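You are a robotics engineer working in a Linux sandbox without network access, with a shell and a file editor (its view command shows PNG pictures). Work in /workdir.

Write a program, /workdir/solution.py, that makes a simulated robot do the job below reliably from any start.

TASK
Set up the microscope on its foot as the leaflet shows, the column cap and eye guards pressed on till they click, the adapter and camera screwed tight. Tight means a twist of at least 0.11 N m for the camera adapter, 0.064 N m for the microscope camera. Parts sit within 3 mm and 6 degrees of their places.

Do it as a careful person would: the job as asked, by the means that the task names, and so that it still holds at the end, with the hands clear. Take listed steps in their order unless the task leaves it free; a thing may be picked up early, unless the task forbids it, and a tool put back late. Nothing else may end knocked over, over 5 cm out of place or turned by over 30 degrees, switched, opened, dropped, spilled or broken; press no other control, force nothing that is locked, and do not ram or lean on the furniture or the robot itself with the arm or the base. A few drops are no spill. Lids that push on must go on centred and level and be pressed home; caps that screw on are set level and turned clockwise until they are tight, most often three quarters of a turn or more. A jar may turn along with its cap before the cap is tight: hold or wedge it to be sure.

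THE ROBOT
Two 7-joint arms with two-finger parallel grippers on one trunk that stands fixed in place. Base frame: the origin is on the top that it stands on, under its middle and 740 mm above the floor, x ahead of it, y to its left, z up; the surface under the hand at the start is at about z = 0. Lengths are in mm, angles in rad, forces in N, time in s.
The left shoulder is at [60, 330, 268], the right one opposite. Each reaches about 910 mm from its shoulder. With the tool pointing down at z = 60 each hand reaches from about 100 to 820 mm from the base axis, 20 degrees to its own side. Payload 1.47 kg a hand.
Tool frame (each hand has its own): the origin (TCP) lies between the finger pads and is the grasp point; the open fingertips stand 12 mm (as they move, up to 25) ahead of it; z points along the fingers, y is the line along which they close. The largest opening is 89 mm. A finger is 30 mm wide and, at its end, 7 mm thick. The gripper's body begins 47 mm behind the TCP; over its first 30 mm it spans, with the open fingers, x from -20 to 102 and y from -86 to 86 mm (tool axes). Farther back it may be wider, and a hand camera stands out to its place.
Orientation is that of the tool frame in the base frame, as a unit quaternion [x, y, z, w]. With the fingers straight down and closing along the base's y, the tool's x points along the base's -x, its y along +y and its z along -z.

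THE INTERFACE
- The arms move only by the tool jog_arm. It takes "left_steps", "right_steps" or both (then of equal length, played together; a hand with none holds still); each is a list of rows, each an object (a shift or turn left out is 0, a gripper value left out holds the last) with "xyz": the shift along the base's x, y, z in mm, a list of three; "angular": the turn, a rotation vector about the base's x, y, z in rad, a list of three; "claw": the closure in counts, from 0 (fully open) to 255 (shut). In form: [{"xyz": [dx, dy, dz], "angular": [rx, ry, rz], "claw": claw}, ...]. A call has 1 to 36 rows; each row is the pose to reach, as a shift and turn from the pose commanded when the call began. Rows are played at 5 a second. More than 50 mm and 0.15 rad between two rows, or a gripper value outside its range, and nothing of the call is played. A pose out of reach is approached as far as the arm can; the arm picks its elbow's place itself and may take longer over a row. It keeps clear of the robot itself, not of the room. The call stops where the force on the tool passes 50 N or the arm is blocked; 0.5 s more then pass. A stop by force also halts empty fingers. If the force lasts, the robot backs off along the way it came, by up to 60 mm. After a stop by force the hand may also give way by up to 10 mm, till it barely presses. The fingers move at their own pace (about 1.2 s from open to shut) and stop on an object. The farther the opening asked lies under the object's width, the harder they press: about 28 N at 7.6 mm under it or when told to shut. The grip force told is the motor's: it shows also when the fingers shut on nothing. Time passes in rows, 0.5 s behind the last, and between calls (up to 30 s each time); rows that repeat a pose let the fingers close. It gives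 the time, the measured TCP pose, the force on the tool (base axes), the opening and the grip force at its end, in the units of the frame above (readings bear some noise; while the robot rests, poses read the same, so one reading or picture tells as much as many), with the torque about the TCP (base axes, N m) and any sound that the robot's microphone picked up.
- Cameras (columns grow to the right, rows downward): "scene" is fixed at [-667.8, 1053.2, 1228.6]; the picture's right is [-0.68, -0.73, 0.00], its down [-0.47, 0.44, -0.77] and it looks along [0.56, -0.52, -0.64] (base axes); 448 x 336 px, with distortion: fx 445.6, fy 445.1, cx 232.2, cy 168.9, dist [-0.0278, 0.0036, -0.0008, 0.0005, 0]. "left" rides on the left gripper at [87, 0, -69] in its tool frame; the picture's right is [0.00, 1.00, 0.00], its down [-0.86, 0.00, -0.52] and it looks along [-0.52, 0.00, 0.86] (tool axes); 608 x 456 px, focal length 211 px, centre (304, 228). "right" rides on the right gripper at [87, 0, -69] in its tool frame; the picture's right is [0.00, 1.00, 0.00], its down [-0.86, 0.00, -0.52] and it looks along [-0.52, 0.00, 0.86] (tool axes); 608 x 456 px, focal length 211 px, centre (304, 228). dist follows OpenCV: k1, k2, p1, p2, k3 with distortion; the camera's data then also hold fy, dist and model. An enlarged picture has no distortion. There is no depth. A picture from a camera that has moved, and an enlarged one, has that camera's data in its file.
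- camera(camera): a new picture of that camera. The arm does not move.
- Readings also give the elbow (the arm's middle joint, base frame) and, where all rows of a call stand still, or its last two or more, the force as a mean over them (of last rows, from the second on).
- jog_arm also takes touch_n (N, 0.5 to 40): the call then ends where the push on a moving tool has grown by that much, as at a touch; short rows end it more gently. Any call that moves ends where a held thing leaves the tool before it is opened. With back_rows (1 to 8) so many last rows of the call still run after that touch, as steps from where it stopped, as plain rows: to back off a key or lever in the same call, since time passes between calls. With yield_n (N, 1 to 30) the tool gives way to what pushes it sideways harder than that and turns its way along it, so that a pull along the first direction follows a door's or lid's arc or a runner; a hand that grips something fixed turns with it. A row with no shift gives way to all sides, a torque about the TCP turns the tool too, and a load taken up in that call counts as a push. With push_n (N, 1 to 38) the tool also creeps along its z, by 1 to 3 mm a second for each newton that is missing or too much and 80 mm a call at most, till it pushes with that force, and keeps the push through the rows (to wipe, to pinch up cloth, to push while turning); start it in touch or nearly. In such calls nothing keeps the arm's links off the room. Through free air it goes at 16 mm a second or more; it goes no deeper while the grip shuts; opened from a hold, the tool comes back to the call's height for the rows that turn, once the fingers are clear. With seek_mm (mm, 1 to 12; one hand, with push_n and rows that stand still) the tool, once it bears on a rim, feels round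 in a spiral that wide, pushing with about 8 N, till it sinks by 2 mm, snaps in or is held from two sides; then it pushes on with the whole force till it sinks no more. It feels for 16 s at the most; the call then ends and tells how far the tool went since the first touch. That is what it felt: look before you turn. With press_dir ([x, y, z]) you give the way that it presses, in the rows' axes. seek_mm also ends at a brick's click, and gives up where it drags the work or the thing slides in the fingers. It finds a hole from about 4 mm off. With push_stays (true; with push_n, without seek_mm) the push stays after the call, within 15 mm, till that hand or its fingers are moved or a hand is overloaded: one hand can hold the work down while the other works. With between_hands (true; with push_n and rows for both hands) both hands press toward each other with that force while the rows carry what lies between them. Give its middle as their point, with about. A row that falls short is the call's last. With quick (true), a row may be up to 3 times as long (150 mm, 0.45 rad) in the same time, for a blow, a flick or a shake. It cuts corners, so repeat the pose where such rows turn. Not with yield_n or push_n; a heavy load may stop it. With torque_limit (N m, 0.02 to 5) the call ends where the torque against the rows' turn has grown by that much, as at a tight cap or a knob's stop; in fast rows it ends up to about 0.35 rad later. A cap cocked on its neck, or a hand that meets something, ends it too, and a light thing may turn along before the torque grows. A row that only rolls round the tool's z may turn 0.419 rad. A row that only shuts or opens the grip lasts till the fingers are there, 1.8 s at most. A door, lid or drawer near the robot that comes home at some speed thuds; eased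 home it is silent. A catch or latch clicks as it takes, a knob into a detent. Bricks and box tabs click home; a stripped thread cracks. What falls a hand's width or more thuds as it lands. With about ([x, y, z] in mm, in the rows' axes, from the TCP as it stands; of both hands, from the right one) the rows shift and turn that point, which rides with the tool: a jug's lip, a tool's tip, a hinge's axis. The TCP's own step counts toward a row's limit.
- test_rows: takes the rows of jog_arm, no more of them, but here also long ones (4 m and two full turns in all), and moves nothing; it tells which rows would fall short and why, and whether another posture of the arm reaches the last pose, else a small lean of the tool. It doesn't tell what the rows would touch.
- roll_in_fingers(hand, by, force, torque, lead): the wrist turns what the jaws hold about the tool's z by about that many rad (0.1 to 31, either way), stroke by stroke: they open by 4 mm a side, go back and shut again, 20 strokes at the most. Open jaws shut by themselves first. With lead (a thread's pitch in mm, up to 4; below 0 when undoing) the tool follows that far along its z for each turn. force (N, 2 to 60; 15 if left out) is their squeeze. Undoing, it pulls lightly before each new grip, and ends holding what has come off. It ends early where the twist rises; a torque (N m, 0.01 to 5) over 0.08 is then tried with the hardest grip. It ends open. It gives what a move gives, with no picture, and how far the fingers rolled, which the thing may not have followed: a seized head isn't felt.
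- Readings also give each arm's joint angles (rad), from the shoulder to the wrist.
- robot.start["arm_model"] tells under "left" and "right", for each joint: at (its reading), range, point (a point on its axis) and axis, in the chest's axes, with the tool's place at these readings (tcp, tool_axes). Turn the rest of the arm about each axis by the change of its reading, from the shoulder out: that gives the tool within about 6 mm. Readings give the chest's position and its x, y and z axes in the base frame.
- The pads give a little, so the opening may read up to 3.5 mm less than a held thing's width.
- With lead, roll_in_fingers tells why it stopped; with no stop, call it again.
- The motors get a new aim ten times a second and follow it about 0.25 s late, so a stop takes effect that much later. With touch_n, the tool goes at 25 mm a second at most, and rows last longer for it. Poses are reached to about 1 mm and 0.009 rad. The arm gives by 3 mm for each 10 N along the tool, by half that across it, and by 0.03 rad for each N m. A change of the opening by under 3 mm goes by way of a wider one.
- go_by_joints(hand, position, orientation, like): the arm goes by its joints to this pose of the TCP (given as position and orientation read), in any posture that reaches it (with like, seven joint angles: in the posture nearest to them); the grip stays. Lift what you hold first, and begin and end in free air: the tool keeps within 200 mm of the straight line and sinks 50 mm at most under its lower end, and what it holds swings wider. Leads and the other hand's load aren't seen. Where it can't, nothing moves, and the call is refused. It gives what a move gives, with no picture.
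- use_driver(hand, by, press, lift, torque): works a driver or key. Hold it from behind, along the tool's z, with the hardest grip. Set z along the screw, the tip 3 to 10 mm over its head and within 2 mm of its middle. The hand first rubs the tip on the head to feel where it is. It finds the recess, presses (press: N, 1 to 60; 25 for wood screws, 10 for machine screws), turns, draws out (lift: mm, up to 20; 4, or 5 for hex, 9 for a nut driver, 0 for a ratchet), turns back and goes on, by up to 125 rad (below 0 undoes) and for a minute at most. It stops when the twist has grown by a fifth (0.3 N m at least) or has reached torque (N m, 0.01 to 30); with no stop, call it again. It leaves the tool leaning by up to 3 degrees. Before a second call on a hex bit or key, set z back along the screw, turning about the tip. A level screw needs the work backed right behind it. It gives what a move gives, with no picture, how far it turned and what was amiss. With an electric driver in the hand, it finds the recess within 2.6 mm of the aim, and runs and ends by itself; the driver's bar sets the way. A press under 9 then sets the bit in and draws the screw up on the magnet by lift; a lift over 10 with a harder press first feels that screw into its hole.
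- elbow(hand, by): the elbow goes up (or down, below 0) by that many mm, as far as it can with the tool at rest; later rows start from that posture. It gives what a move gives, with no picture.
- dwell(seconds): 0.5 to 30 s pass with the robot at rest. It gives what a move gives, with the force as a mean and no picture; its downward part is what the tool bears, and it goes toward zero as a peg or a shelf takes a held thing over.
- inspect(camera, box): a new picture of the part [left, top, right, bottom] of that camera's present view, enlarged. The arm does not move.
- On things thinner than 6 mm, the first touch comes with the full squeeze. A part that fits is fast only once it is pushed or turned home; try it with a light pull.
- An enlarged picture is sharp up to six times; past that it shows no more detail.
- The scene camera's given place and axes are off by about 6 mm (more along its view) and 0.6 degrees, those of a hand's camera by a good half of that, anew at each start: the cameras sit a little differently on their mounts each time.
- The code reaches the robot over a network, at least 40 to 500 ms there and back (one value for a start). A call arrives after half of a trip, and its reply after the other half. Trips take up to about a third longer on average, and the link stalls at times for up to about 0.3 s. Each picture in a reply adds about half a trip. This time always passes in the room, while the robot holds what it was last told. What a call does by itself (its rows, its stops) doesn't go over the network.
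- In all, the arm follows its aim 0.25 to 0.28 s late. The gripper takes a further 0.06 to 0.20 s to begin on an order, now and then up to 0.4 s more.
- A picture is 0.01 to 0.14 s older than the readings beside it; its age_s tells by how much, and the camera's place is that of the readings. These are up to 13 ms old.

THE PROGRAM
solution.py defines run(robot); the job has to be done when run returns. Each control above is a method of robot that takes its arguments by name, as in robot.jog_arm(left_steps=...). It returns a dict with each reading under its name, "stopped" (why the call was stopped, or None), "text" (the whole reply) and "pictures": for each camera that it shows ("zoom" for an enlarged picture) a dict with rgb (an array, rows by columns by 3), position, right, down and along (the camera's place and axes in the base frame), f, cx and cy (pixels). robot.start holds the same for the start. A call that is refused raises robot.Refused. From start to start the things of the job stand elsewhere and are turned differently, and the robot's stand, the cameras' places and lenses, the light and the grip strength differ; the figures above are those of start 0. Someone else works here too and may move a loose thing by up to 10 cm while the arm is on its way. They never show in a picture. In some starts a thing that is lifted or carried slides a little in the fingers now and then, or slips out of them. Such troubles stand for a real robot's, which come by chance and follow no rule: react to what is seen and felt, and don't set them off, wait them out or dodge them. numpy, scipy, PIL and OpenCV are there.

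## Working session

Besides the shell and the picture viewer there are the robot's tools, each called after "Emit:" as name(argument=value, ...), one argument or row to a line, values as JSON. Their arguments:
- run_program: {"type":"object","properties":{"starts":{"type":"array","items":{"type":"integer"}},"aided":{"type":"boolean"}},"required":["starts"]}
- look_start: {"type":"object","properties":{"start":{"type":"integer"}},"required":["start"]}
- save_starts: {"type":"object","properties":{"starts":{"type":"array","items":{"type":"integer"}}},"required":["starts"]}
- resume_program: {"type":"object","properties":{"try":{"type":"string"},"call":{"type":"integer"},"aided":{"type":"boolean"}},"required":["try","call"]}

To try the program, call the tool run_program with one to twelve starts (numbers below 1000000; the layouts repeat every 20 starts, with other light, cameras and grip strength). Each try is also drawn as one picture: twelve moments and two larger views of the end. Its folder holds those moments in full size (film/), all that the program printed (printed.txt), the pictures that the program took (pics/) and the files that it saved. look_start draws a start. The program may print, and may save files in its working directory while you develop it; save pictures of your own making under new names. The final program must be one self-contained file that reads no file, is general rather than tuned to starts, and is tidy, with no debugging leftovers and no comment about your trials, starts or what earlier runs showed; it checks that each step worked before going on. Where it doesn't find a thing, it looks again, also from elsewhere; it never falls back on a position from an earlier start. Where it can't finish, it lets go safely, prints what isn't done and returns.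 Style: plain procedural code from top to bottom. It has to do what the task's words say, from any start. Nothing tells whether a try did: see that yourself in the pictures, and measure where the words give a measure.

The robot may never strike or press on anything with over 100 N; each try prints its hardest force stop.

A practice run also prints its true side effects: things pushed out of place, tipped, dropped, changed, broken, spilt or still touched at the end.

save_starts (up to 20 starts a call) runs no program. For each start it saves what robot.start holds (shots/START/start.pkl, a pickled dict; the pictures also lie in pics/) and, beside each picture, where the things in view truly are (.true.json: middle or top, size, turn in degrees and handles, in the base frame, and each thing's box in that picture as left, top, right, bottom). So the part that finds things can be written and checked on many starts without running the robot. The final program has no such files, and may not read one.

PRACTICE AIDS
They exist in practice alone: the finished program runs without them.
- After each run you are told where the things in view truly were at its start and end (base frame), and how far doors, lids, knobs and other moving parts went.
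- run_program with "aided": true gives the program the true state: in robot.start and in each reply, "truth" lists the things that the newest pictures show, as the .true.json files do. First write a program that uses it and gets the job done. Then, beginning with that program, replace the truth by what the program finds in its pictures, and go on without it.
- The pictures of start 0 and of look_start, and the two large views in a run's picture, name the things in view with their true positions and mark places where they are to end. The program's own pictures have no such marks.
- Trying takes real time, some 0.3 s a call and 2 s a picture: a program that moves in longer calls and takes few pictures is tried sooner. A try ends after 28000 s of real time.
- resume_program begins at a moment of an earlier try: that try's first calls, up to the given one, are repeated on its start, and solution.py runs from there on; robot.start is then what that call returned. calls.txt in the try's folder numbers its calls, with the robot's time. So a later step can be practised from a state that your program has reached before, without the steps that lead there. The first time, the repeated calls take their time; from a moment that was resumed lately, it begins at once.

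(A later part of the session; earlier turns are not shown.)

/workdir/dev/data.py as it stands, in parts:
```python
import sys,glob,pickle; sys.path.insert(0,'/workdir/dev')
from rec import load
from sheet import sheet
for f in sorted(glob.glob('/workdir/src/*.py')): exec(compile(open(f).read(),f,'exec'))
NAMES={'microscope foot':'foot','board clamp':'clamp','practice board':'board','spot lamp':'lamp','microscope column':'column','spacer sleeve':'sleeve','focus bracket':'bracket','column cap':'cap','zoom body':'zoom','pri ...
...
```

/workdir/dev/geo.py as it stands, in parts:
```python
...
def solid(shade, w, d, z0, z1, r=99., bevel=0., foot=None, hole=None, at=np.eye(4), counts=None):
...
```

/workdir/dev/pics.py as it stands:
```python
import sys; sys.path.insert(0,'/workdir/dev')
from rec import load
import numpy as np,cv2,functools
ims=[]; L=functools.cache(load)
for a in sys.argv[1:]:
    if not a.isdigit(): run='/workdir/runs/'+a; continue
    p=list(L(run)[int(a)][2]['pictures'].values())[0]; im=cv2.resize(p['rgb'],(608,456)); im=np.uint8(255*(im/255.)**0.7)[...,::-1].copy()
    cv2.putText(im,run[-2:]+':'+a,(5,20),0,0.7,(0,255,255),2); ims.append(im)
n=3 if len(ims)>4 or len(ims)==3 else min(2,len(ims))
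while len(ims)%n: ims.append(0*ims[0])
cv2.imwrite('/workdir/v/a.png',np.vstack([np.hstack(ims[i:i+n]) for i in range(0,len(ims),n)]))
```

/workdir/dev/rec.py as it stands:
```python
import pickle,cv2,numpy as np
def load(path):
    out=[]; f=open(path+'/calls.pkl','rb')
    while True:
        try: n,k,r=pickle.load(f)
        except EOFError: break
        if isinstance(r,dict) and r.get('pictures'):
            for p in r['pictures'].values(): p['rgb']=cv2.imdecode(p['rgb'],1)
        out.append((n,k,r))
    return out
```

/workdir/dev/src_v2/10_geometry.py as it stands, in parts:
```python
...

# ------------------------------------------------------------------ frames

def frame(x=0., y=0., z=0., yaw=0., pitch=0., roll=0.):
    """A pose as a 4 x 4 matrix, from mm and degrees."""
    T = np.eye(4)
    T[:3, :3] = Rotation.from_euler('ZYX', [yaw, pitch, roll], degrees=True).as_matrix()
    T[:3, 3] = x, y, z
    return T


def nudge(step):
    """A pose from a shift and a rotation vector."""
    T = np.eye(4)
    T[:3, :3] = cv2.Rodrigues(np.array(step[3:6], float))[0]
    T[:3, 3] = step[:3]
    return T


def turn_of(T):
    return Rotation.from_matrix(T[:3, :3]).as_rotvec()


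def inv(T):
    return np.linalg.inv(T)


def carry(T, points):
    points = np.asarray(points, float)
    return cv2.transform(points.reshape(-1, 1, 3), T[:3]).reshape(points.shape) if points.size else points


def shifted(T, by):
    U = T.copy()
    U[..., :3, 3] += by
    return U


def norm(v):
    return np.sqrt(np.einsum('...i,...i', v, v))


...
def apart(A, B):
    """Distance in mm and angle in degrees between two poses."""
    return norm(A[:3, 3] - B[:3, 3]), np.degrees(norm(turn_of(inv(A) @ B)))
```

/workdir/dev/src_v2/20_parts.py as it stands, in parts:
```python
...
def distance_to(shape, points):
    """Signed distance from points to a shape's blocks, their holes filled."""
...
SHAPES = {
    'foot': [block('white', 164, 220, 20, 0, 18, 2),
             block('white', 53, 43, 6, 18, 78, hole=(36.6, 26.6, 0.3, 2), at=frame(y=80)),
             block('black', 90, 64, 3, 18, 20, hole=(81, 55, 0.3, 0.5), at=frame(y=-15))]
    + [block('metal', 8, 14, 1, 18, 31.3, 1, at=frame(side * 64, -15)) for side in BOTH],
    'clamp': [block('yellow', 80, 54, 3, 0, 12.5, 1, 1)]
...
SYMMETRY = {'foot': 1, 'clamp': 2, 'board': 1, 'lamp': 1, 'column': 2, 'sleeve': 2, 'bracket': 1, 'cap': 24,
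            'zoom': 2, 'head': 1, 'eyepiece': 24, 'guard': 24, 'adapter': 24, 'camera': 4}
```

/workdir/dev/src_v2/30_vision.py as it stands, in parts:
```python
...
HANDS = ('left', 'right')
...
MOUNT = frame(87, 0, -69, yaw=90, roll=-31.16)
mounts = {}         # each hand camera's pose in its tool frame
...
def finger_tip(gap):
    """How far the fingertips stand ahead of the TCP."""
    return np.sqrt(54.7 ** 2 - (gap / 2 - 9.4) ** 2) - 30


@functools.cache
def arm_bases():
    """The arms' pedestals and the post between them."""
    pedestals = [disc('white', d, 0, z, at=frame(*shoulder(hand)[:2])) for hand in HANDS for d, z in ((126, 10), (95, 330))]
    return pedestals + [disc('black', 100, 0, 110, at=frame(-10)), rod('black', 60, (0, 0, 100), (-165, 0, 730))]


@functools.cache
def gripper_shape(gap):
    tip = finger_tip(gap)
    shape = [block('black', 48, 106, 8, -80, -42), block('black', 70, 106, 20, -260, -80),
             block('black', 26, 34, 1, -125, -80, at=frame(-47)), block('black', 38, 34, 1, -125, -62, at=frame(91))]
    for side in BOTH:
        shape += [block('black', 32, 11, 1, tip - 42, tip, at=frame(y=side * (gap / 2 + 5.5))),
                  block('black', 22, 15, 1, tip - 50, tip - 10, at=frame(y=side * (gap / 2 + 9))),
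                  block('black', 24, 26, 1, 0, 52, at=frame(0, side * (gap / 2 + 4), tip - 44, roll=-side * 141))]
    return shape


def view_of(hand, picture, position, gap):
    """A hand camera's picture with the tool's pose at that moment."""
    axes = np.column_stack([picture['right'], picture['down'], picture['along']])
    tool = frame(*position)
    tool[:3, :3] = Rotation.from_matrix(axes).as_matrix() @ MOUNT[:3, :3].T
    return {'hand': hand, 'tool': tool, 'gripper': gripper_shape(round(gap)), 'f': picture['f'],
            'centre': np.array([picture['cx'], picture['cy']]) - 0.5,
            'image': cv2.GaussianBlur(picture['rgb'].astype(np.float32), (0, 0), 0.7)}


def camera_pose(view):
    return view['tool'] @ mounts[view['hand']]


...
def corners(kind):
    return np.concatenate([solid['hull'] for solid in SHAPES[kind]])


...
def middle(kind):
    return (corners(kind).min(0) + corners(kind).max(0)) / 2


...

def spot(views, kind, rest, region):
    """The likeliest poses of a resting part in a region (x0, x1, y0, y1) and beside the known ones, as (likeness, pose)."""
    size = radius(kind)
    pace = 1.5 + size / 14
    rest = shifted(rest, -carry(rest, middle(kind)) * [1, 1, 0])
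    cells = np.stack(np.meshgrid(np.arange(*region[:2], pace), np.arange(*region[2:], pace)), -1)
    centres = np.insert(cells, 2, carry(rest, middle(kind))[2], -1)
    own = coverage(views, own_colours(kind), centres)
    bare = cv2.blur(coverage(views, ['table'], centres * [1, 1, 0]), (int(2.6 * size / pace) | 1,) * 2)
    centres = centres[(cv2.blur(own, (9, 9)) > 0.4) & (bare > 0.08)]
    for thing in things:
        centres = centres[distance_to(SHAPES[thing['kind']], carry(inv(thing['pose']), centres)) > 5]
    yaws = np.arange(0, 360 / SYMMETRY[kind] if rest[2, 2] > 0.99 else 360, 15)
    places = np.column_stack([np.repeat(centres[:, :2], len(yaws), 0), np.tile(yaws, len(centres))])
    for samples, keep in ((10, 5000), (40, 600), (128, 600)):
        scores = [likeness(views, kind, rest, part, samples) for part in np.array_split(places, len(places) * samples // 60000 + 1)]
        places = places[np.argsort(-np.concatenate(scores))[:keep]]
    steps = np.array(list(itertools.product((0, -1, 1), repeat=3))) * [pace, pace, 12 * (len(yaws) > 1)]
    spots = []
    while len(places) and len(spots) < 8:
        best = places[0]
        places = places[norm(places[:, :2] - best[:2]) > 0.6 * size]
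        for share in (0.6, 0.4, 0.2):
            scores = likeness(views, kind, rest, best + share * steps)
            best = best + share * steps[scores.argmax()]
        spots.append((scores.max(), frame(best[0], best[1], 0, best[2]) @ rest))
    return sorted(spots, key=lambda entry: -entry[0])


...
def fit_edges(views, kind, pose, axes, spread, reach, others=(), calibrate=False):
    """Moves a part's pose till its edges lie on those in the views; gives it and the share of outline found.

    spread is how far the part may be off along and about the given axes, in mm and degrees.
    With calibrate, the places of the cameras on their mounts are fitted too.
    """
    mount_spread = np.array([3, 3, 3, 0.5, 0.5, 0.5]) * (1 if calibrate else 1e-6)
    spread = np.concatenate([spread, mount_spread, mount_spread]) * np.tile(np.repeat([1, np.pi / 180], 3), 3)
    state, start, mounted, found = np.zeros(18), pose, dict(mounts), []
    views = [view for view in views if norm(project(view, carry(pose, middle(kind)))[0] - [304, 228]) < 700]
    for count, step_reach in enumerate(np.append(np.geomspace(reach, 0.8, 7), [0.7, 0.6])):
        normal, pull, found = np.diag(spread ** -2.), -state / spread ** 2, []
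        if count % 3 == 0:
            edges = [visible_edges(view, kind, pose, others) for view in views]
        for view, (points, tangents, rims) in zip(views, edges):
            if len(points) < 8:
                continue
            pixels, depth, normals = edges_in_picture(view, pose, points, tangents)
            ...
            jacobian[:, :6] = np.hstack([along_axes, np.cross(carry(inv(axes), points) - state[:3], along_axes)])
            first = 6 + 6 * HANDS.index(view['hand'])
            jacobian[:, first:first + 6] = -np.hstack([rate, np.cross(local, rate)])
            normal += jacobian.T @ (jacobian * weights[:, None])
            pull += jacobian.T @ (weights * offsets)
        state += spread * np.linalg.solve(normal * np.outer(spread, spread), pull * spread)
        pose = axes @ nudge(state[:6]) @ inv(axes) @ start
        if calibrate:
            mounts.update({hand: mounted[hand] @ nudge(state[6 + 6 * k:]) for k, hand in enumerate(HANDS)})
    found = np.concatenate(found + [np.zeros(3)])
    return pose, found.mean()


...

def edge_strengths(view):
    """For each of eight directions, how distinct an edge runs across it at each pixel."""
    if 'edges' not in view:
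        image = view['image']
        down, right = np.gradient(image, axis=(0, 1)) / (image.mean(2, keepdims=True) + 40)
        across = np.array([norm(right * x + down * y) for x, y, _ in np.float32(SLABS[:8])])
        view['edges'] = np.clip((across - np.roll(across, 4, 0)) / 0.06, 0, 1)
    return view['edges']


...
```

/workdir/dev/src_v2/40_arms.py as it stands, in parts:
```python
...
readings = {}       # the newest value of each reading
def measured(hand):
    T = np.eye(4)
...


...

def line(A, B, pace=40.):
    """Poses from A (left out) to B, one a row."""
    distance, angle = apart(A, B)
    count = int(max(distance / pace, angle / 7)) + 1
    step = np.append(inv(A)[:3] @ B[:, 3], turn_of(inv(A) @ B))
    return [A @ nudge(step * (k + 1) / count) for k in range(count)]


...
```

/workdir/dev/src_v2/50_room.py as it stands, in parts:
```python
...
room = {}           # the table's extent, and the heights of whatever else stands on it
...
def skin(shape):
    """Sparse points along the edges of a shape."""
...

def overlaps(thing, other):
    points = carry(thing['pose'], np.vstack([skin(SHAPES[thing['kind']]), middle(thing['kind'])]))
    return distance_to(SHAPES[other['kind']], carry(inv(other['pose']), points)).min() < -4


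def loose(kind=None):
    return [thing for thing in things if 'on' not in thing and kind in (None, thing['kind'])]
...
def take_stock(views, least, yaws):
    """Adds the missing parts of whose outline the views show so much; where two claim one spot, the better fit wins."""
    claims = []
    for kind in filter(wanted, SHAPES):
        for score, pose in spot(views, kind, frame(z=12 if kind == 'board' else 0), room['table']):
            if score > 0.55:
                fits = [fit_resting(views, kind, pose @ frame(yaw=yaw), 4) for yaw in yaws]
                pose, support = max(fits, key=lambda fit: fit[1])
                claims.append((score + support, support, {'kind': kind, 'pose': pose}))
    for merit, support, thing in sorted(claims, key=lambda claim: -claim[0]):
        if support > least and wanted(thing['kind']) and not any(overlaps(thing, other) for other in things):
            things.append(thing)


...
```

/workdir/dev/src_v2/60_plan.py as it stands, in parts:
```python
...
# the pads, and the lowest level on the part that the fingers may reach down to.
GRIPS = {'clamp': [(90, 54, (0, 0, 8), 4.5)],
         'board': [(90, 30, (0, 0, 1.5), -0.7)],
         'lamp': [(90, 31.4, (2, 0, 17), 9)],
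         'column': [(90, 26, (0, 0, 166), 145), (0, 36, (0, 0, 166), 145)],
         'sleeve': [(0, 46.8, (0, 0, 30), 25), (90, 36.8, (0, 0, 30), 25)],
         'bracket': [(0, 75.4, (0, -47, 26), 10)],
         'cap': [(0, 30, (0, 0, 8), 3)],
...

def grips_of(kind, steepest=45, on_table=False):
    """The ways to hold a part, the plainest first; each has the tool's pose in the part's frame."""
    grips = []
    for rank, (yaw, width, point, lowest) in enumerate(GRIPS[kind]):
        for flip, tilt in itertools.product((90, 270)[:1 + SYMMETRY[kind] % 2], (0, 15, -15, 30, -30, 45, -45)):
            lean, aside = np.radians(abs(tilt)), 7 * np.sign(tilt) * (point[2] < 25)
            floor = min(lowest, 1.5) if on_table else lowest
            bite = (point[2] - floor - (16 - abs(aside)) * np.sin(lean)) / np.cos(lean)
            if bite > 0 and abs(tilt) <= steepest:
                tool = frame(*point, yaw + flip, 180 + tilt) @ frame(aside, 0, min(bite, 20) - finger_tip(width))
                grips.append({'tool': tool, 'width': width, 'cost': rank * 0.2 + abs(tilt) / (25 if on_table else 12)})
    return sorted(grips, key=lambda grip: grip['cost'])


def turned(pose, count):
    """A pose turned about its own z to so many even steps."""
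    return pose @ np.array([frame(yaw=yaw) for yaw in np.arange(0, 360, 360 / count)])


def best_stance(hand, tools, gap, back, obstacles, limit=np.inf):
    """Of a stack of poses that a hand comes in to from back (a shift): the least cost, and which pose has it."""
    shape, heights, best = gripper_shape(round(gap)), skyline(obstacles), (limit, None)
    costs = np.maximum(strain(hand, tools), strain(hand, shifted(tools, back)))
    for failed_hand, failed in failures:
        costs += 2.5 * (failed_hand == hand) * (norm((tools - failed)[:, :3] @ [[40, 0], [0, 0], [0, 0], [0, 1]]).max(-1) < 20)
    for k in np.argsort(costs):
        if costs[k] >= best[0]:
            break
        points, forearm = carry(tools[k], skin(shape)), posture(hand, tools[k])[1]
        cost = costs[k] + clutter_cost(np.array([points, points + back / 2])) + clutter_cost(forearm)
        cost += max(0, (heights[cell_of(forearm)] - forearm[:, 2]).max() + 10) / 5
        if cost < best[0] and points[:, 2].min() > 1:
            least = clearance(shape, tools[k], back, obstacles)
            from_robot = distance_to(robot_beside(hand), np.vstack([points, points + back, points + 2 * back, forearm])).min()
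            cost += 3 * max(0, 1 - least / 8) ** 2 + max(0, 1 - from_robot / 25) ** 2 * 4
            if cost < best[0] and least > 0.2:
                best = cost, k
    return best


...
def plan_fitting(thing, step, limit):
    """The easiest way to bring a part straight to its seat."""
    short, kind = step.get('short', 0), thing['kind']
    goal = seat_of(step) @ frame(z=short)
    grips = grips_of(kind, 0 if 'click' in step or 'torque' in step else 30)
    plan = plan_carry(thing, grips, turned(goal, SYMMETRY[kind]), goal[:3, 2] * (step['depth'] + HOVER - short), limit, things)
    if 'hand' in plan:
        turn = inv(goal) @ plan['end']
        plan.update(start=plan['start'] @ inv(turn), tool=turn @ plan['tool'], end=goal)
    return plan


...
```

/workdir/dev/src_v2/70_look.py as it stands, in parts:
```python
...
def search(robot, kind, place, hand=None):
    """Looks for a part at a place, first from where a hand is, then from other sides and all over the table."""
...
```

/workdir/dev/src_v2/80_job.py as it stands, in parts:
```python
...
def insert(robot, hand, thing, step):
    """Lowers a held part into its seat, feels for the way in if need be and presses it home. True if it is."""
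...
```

```bash
cd /workdir && python dev/pics.py 019_start44 64 65 019_start40 76 77 && ls shots/0 | head
```

```text
pics
start.pkl
```

View /workdir/v/a.png

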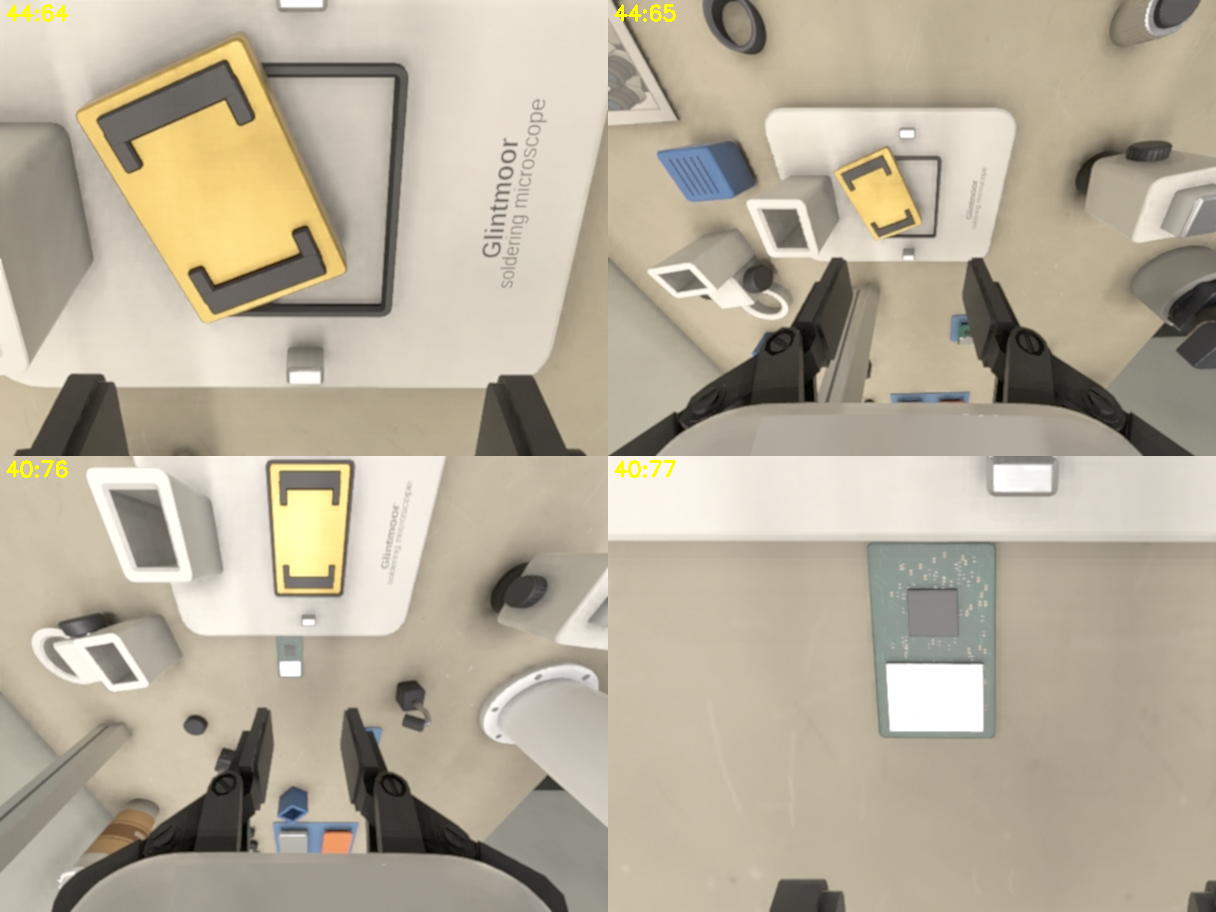

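```bash
cd /workdir && cat > /tmp/ed.py <<'E'
import re,sys
def sub(path, old, new, count=1):
    s=open('/workdir/src/'+path).read()
    assert s.count(old)>=1, (path, old[:60])
    assert count!=1 or s.count(old)==1, ('many', path, old[:60])
    open('/workdir/src/'+path,'w').write(s.replace(old,new))
def func(path, name, new):
    """replace a top-level function (with decorators)"""
    s=open('/workdir/src/'+path).read()
    m=re.search(r'^(@[^\n]*\n)*def '+name+r'\(.*?(?=^\S|\Z)', re.sub(r'(?m)^def '+name+r'\(', lambda x:x.group(0), s), re.S|re.M)
    start=m.start(); d=s.index('def '+name+'(',start)
    n=re.search(r'\n\n+(?=\S)', s[d:]); end=d+n.start()+1 if n else len(s)
    open('/workdir/src/'+path,'w').write(s[:start]+new.strip('\n')+'\n'+s[end:])
E
cp /tmp/ed.py dev/ed.py; cat > /tmp/e1.py <<'E'
import sys; sys.path.insert(0,'/workdir/dev')
from ed import *
V='30_vision.py'
func(V,'rests','''
@functools.cache
def rests(kind):
    """The poses in which a part can stand or lie on its side on a level surface, upright first."""
    sizes = np.array([solid['size'] for solid in SHAPES[kind]])
    points = corners(kind) - np.average([solid['hull'].mean(0) for solid in SHAPES[kind]], 0,
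                                        sizes[:, 0] * sizes[:, 1] * (sizes[:, 4] - sizes[:, 3]))
    faces = ConvexHull(points).equations
    rocked = turned(np.eye(4), 12) @ frame(roll=10)
    poses = [np.eye(4)]
    for *down, offset in faces[np.argsort(-faces[:, 3])]:
        pose = np.eye(4)
        pose[:3, :3] = Rotation.align_vectors([[0, 0, -1]], [down])[0].as_matrix()
        stable = (points @ (rocked @ pose)[:, 2, :3].T).min(0).max() < offset + 0.05
        new = all((turned(pose, SYMMETRY[kind])[:, 2] @ other[2] * 1).max() < 0.95 for other in map(level, poses))
        if stable and new and pose[2, 2] > -0.5:
            poses.append(pose)
    return [shifted(pose, [0, 0, -carry(pose, corners(kind))[:, 2].min()]) for pose in poses]
'''.replace(" * 1).max() < 0.95 for other in map(level, poses))", ").max() < 0.95 for other in poses)"))
sub(V,'''    centres = centres[(cv2.blur(own, (9, 9)) > 0.4) & (bare > 0.08)]
    for thing in things:
        centres = centres[distance_to(SHAPES[thing['kind']], carry(inv(thing['pose']), centres)) > 5]
''','''    on_foot = carry(rest, corners(kind))[:, 2].min() > 15
    centres = centres[(cv2.blur(own, (9, 9)) > 0.4) & (on_foot | (bare > 0.08))]
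    for thing in known:
        centres = centres[distance_to(SHAPES[thing['kind']], carry(inv(thing['pose']), centres + [0, 0, 5])) > 4]
''')
sub(V,'''def spot(views, kind, rest, region):
    """The likeliest poses of a resting part in a region (x0, x1, y0, y1) and beside the known ones, as (likeness, pose)."""''',
'''def spot(views, kind, rest, region, known=()):
    """The likeliest poses of a resting part in a region (x0, x1, y0, y1) and beside known things, as (likeness, pose)."""''')
sub(V,'''    state, start, mounted, found = np.zeros(18), pose, dict(mounts), []
''','''    state, start = np.zeros(18), pose
    if calibrate:
        state[6:] = np.ravel([step_to(MOUNT, mounts[hand]) for hand in HANDS])
''')
sub(V,"mounted[hand] @ nudge","MOUNT @ nudge")
sub(V,"\n\n\n\ndef edge_strengths","\n\n\ndef edge_strengths")
G='10_geometry.py'
sub(G,'''def carry(T, points):''','''def step_to(A, B):
    """The shift and rotation vector that lead from one pose to another, in the first one's frame."""
    return np.append(inv(A)[:3] @ B[:, 3], turn_of(inv(A) @ B))


def turned(pose, count):
    """A pose turned about its own z to so many even steps."""
    return pose @ np.array([frame(yaw=yaw) for yaw in np.arange(0, 360, 360 / count)])


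def carry(T, points):''')
A='40_arms.py'
sub(A,'''    step = np.append(inv(A)[:3] @ B[:, 3], turn_of(inv(A) @ B))
    return [A @ nudge(step * (k + 1) / count) for k in range(count)]''','''    return [A @ nudge(step_to(A, B) * (k + 1) / count) for k in range(count)]''')
func(A,'play','''
def rows_for(hand, poses, gap=None):
    start = measured(hand)
    claw = {} if gap is None else {'claw': int(np.clip(round(255 * (1 - gap / 89)), 0, 255))}
    return {hand + '_steps': [{'xyz': (T - start)[:3, 3].tolist(), 'angular': turn_of(T @ inv(start)).tolist(), **claw}
                              for T in poses]}


def play(robot, hand, poses, gap=None, **options):
    """Plays poses as rows, with the fingers gap apart. True if the hand got to the last one without a stop."""
    while poses:
        poses = line(measured(hand), poses[0], 48, 8.4)[:-1] + poses
        chunk, poses = poses[:20], poses[20:]
        readings.update(robot.jog_arm(**rows_for(hand, chunk, gap), **options))
        distance, angle = apart(chunk[-1], measured(hand))
        if readings['stopped'] or distance > 8 or angle > 3:
            return False
    return True
''')
sub(A,'''def line(A, B, pace=40.):
    """Poses from A (left out) to B, one a row."""
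    distance, angle = apart(A, B)
    count = int(max(distance / pace, angle / 7)) + 1''','''def line(A, B, pace=40., turn=7.):
    """Poses from A (left out) to B, one a row, at most so many mm and degrees apart."""
    distance, angle = apart(A, B)
    count = int(max(distance / pace, angle / turn)) + 1''')
R='50_room.py'
func(R,'overlaps','''
def overlaps(thing, other):
    shape = SHAPES[thing['kind']]
    points = carry(thing['pose'], np.vstack([skin(shape)] + [solid['hull'].mean(0) for solid in shape]))
    return distance_to(SHAPES[other['kind']], carry(inv(other['pose']), points)).min() < -4
''')
sub(R,"frame(z=12 if kind == 'board' else 0), room['table']):","frame(z=12 if kind == 'board' else 0), room['table'], things):")
P='60_plan.py'
sub(P,"GRIPS = {'clamp': [(90, 54, (0, 0, 8), 4.5)],","GRIPS = {'clamp': [(90, 54, (0, 0, 8), 4.5), (0, 80, (0, 0, 8), 4.5)],")
sub(P,"'lamp': [(90, 31.4, (2, 0, 17), 9)],","'lamp': [(90, 31.4, (2, 0, 17), 9), (0, 25.4, (0, 0, 15), 9)],")
sub(P,"'column': [(90, 26, (0, 0, 166), 145), (0, 36, (0, 0, 166), 145)],","'column': [(90, 26, (0, 0, 166), 145), (0, 36, (0, 0, 166), 145), (90, 26, (0, 0, 98), 70), (0, 36, (0, 0, 98), 70)],")
sub(P,"'bracket': [(0, 75.4, (0, -47, 26), 10)],","'bracket': [(90, 40.4, (0, 0, 56), 46.5), (0, 50.8, (0, 0, 56), 40)],")
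func(P,'grips_of','''
@functools.cache
def fits_round(kind, width, tool):
    """True if the open gripper clears the part that it is to hold; tool is its pose as bytes."""
    points = carry(inv(np.frombuffer(tool).reshape(4, 4)), skin(SHAPES[kind]))
    return distance_to(gripper_shape(round(width + 6)), points).min() > 1.5


def grips_of(thing, steepest, on_table=False):
    """The ways to hold a part, the plainest first; each has the tool's pose in the part's frame."""
    kind, grips = thing['kind'], []
    up = max(turned(thing['pose'], SYMMETRY[kind])[:, 2, :3], key=lambda up: up[1])
    lying = up[2] < 0.8
    for rank, (yaw, width, point, lowest) in enumerate(GRIPS[kind]):
        floors = [(UP, min(lowest, 1.5) if on_table else lowest)] + [(up, (corners(kind) @ up).min() + 2)] * int(lying)
        for flip, tilt in itertools.product((90, 270)[:1 + (lying or SYMMETRY[kind] % 2)], range(-steepest, steepest + 1, 15)):
            centred, options = frame(*point, yaw + flip, 180 + tilt), []
            if max(normal @ centred[:3, 2] for normal, _ in floors) > -0.2 or lying and abs(up @ centred[:3, 1]) > 0.45:
                continue
            for aside in (0, 4, -4, 8, -8):
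                tips = carry(centred, [[aside - 16, 0, 0], [aside + 16, 0, 0]])
                room_left = min(((tips @ normal).min() - floor) / -(normal @ centred[:3, 2]) for normal, floor in floors)
                options += [(abs(aside) / 2 - bite, aside, bite) for bite in np.arange(min(room_left, 20), 0, -3)]
            for _, aside, bite in sorted(options):
                tool = centred @ frame(aside, 0, bite - finger_tip(width))
                if fits_round(kind, width, tool.tobytes()):
                    cost = rank * 0.2 + (max(0, 8 - bite) / 8 + abs(point[2] - middle(kind)[2]) / 25 if lying
                                         else abs(tilt) / (25 if on_table else 12))
                    grips.append({'tool': tool, 'width': width, 'cost': cost})
                    break
    return sorted(grips, key=lambda grip: grip['cost'])
''')
s=open('/workdir/src/'+P).read(); i=s.index('def turned('); j=s.index('def best_stance'); open('/workdir/src/'+P,'w').write(s[:i]+s[j:])
sub(P,'''        costs += 2.5 * (failed_hand == hand) * (norm((tools - failed)[:, :3] @ [[40, 0], [0, 0], [0, 0], [0, 1]]).max(-1) < 20)
''','''        near = (norm((tools - failed)[:, :3, 3]) < 35) * (failed_hand == hand)
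        costs += near * (0.7 + 2.5 * (norm((tools - failed)[:, :3, 0]) < 0.5))
''')
sub(P,"grips = grips_of(kind, 0 if","grips = grips_of(thing, 0 if")
sub(G,"# ------------------------------------------------------------------ frames\n","# ------------------------------------------------------------------ frames\n\nUP = np.array([0, 0, 1.])\n\n")
E
python /tmp/e1.py && cat > /tmp/t.py <<'E'
import sys; sys.path.insert(0,'/workdir/dev')
from data import *
import time
for k in GRIPS:
    t=time.time()
    def d(G): 
        o=[]
        for g in G:
            T=g['tool']; tip=carry(T,[0,0,finger_tip(g['width'])]); o.append('%d/%d:%.0f'%(g['width'],round(np.degrees(np.arccos(-T[2,2]))),tip[2]))
        return ' '.join(dict.fromkeys(o))
    print(k,'FIT',d(grips_of(dict(kind=k,pose=np.eye(4)),30)),'\n   TABLE',d(grips_of(dict(kind=k,pose=np.eye(4)),45,True)))
    for r in rests(k)[1:]: print('   ',np.round(r[2,:3],2),d(grips_of(dict(kind=k,pose=r),75,True)))
    print('   %.1fs'%(time.time()-t))
E
python /tmp/t.py
```

```text
clamp FIT 54/0:4 80/0:4 54/15:9 80/15:9 
   TABLE 54/0:2 80/0:2 54/15:6 80/15:6 54/30:10 80/30:10 54/45:13 80/45:13
    [-0.    0.71  0.71] 80/0:2 80/30:10 80/15:6 80/45:13
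    [ 0. -1.  0.] 80/30:10 80/15:6 80/45:13
    [ 0.71 -0.    0.71] 54/0:2 54/30:10 54/15:6 54/45:13
    [0.4  0.59 0.7 ] 80/0:2 80/30:10 80/15:6 80/45:13
    [-0.5  0.5  0.7] 
    [ 0.38 -0.92  0.  ] 80/30:10 80/15:6 80/45:13
    [-1.  0.  0.] 54/30:10 54/15:6 54/45:13
    [-0.56 -0.83  0.  ] 
    [ 0.71 -0.71  0.  ] 
    [-0.92  0.38  0.  ] 54/30:10 54/15:6 54/45:13
    [-0.83 -0.56  0.  ] 
   0.6s
board FIT 30/0:-1 30/15:3 
   TABLE 30/0:-1 30/15:3
    [ 0. -1.  0.] 
    [ 0.38 -0.92  0.  ] 
    [ 1. -0.  0.] 30/15:3
    [ 0.71 -0.71  0.  ] 
    [-0.56 -0.83  0.  ] 
    [-1.  0.  0.] 30/15:3
    [-0.83 -0.56  0.  ] 
    [-0.92  0.38  0.  ] 30/15:3
   0.2s
lamp FIT 31/0:9 31/15:13 31/30:17 
   TABLE 31/0:4 31/0:5 31/15:6 31/30:10 25/30:10 31/45:13 25/45:13
    [ 0.97 -0.   -0.23] 31/30:10 31/75:20 31/60:15 31/45:13
    [-0.01  0.98 -0.19] 25/75:17 25/45:13 25/60:17 25/30:10
    [ 0.01 -0.98 -0.19] 25/75:17 25/45:13 25/60:17 25/30:10
    [-0.97  0.    0.24] 31/0:4 31/15:6 31/75:18 31/60:17 31/30:10 31/45:13
    [-0.38  0.92 -0.06] 25/75:20 25/60:15 25/45:13 25/30:10
    [-0.5  -0.87 -0.  ] 
    [ 0.36 -0.87 -0.32] 25/75:17 25/60:16 25/45:13
    [ 0.52  0.77 -0.37] 
    [ 0.78  0.52 -0.35] 
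    [ 0.62 -0.69 -0.37] 
    [-0.91  0.38  0.17] 31/15:6 31/60:15 31/75:17 31/30:12 31/45:13
    [-0.89 -0.42  0.16] 31/15:6 31/60:15 31/75:17 31/30:11 31/45:13
    [-0.71  0.71  0.08] 
    [ 0.92 -0.38  0.  ] 31/75:18 31/60:16 31/15:6 31/30:11 31/45:13
    [ 0.38 -0.92 -0.  ] 25/75:20 25/60:15 25/45:13 25/30:10
    [ 0.83  0.56 -0.  ] 
    [ 0.71 -0.71  0.  ] 
    [-0.34  0.83 -0.44] 25/60:15 25/75:18 25/45:13
   1.2s
column FIT 26/0:146 36/0:146 26/15:149 36/15:149 26/30:153 36/30:153 26/30:94 36/30:88 
   TABLE 26/0:146 36/0:146 26/15:147 36/15:147 26/30:149 36/30:149 26/45:152 36/30:87 36/45:152 26/45:78 26/45:85 36/45:81 36/45:86
    [-0.  1. -0.] 36/30:87 36/60:87 36/45:87 36/75:96 36/15:151 36/30:155 36/60:155 36/45:155 36/75:164
    [ 1. -0. -0.] 26/45:88 26/60:84 26/75:95 26/45:82 26/30:94 26/15:145 26/30:146 26/45:150 26/60:152 26/75:163
    [ 0.38 -0.92 -0.  ] 36/30:87 36/45:86 36/60:83 36/75:94 36/45:80 36/15:146 36/30:145 36/45:148 36/60:151 36/75:162
    [0.56 0.83 0.  ] 
    [-0.92  0.38 -0.  ] 26/45:85 26/60:82 26/75:94 26/45:80 26/15:147 26/30:147 26/45:146 26/60:150 26/75:162
    [ 0.71 -0.71  0.  ] 
    [-0.83 -0.56  0.  ] 
    [ 0.   -0.71  0.7 ] 36/30:87 36/45:86 36/60:88 36/75:93 36/45:81 36/30:149 36/15:147 36/0:146 36/45:152 36/60:156 36/75:161
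    [-0.71  0.    0.7 ] 26/45:85 26/60:88 26/75:93 26/45:80 26/30:149 26/15:147 26/0:146 26/45:152 26/60:156 26/75:161
    [-0.4  -0.59  0.7 ] 36/30:87 36/45:86 36/60:88 36/75:93 36/45:81 36/30:149 36/15:147 36/0:146 36/45:152 36/60:156 36/75:161
    [ 0.5 -0.5  0.7] 
   4.4s
sleeve FIT 46/0:25 36/0:25 46/15:29 36/15:29 46/30:33 36/30:33 
   TABLE 46/0:10 36/0:10 46/15:11 36/15:11 46/30:13 36/30:13 46/45:16 36/45:16
    [ 0. -1.  0.] 46/15:11 46/30:10 46/45:14 46/60:16 46/75:27
    [ 1. -0.  0.] 36/15:11 36/30:11 36/45:14 36/60:18 36/75:25
    [ 0.38 -0.92  0.  ] 46/15:11 46/30:13 46/45:17 46/60:21 46/75:25
    [0.56 0.83 0.  ] 
    [ 0.92 -0.38  0.  ] 36/15:11 36/30:13 36/45:16 36/60:20 36/75:25
    [ 0.71 -0.71  0.  ] 
    [-0.83 -0.56  0.  ] 
   0.4s
bracket FIT 40/0:47 50/0:40 40/15:51 50/15:44 40/30:54 50/30:48 
   TABLE 40/0:45 50/0:36 40/15:48 40/15:46 50/15:37 40/30:49 40/30:51 50/30:39 40/45:52 40/45:53 50/45:42
    [1. 0. 0.] 40/75:60 40/60:56 40/45:52 40/30:49 40/15:48
    [-1.  0.  0.] 40/15:46 40/30:51 40/45:53 40/75:59 40/60:57
    [ 0.72 -0.05  0.69] 40/75:60 40/60:56 40/45:52 40/30:49 40/15:48 40/0:45 40/15:46 40/30:51
    [-0.72 -0.05  0.69] 40/30:49 40/15:48 40/0:45 40/15:46 40/30:51 40/45:53 40/75:59 40/60:57
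    [ 0.94 -0.06 -0.32] 40/75:61 40/60:57 40/45:55
    [-0.95 -0.18  0.26] 40/0:45 40/15:46 40/30:51 40/45:53 40/75:59 40/60:57
    [-0.93 -0.04 -0.38] 40/45:53 40/75:60 40/60:56
    [ 0.92 -0.15  0.36] 40/75:60 40/60:56 40/45:52 40/30:49 40/15:48 40/0:45
    [-0.92  0.38  0.  ] 40/15:46 40/30:51 40/45:53 40/75:59 40/60:57
    [ 0. -1.  0.] 50/45:38 50/30:35 50/15:36 50/60:41 50/75:52
    [-0.56 -0.83  0.  ] 
    [ 0.38 -0.92  0.  ] 50/45:42 50/30:39 50/15:37 50/60:46 50/75:55
    [0.83 0.56 0.  ] 
    [-0.71  0.71  0.  ] 
    [0.56 0.83 0.  ] 
   2.9s
cap FIT 30/0:3 30/15:7 30/30:11 
   TABLE 30/0:2 30/15:6 30/30:10 30/45:13
    [0.98 0.2  0.  ] 30/15:6
   0.3s
zoom FIT 54/0:58 56/0:62 54/15:62 56/15:66 54/30:66 56/30:70 
   TABLE 54/0:55 56/0:54 54/15:58 56/15:55 54/30:62 56/30:57 54/45:66 56/45:60
    [-0.  1.  0.] 54/15:58 54/30:62 54/45:67 54/60:66 54/75:71 54/45:69
    [ 0.38 -0.92  0.  ] 54/15:58 54/30:62 54/45:66 54/60:65 54/75:71
    [-0.19 -0.94  0.29] 54/0:55 54/15:58 54/30:62 54/45:66 54/60:65 54/75:71
    [0.56 0.83 0.  ] 
    [-0.79 -0.62  0.  ] 
    [-0.79  0.61 -0.  ] 
    [1. 0. 0.] 56/75:69 56/60:64 56/45:60 56/30:57 56/15:55
    [ 0.94 -0.   -0.33] 56/45:60 56/60:64 56/75:69
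    [-0.93 -0.34 -0.14] 56/75:69 56/60:64 56/45:60 56/30:57
    [-0.86 -0.43  0.29] 56/75:69 56/60:64 56/45:60 56/30:57 56/15:55 56/0:54
    [ 0.85 -0.39  0.36] 56/0:54 56/15:55 56/30:57 56/45:60 56/60:64 56/75:69
    [ 0.36 -0.86  0.37] 54/0:55 54/15:58 54/30:62 54/45:66 54/60:65 54/75:71
    [-0.92 -0.08  0.39] 56/75:69 56/60:64 56/45:60 56/30:57 56/15:55 56/0:54
    [-0.51 -0.76  0.41] 
    [ 0.64 -0.64  0.42] 
   1.5s
head FIT 54/0:20 54/15:24 54/30:28 
   TABLE 54/0:14 54/15:15 54/30:19 54/30:17 54/45:38 54/45:17
    [-0.    0.89  0.46] 54/15:15 54/0:14 54/30:17 54/45:17 54/60:17 54/75:30
    [-0.33  0.8   0.5 ] 54/15:15 54/0:14 54/30:17 54/45:17 54/60:17 54/75:30
    [-0.72  0.    0.69] 
    [ 0.72 -0.    0.69] 
    [ 0.92 -0.33 -0.23] 
    [-0.87 -0.32 -0.37] 
    [0.42 0.74 0.52] 54/15:15 54/0:14 54/30:17 54/45:17 54/60:17 54/75:30
    [-0.92 -0.39  0.  ] 
    [ 0.91 -0.33  0.26] 
    [-0.88 -0.2   0.44] 
    [-0.67  0.36  0.65] 
    [0.63 0.42 0.65] 
    [-0.71  0.58  0.41] 
    [ 0.99 -0.01 -0.15] 
    [ 0. -1.  0.] 54/30:26 54/15:15
    [0.83 0.46 0.32] 
    [-1.    0.08  0.06] 
    [-0.56 -0.83  0.  ] 
    [ 0.38 -0.92  0.  ] 54/30:19 54/15:15 54/45:38
   2.6s
eyepiece FIT 30/0:23 30/15:27 30/30:31 
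   TABLE 30/0:13 30/15:14 30/30:16 30/45:19
    [0.2  0.98 0.  ] 30/15:12 30/30:18 30/45:20 30/60:21 30/75:31
    [ 0.88  0.18 -0.43] 30/45:13 30/60:18 30/75:22
    [-0.14 -0.7   0.7 ] 30/30:16 30/15:14 30/0:13 30/45:19 30/60:23 30/75:28
   1.5s
guard FIT 35/0:3 35/15:7 35/30:11 
   TABLE 35/0:2 35/15:6 35/30:10 35/45:13
    [0.2  0.98 0.  ] 35/15:8
   0.4s
adapter FIT 32/0:12 32/15:16 32/30:20 
   TABLE 32/0:2 32/15:6 32/30:10 32/45:13
    [-0.2  -0.98  0.  ] 32/15:6 32/75:18 32/45:13 32/30:13 32/60:18
   1.0s
camera FIT 46/0:16 46/15:20 46/30:24 
   TABLE 46/0:7 46/15:8 46/30:10 46/45:13
    [-1.  0. -0.] 46/15:8 46/30:10 46/45:13 46/60:19 46/75:22
    [ 0.85 -0.    0.53] 46/15:8 46/0:7 46/30:10 46/45:13 46/60:17 46/75:22
    [-0.39  0.39  0.84] 46/0:7 46/15:8 46/30:10 46/45:13 46/60:17 46/75:22
    [-0.92  0.38  0.  ] 46/15:8 46/30:10 46/45:13 46/60:17 46/75:22
    [ 0.38 -0.92  0.  ] 46/15:8 46/30:10 46/45:13 46/60:17 46/75:22
    [-0.27  0.66  0.7 ] 46/30:10 46/15:8 46/0:7 46/45:13 46/60:17 46/75:22
    [-0.66  0.27  0.7 ] 46/30:10 46/15:8 46/0:7 46/45:13 46/60:17 46/75:22
    [ 0.71 -0.71  0.  ] 
   0.6s
```

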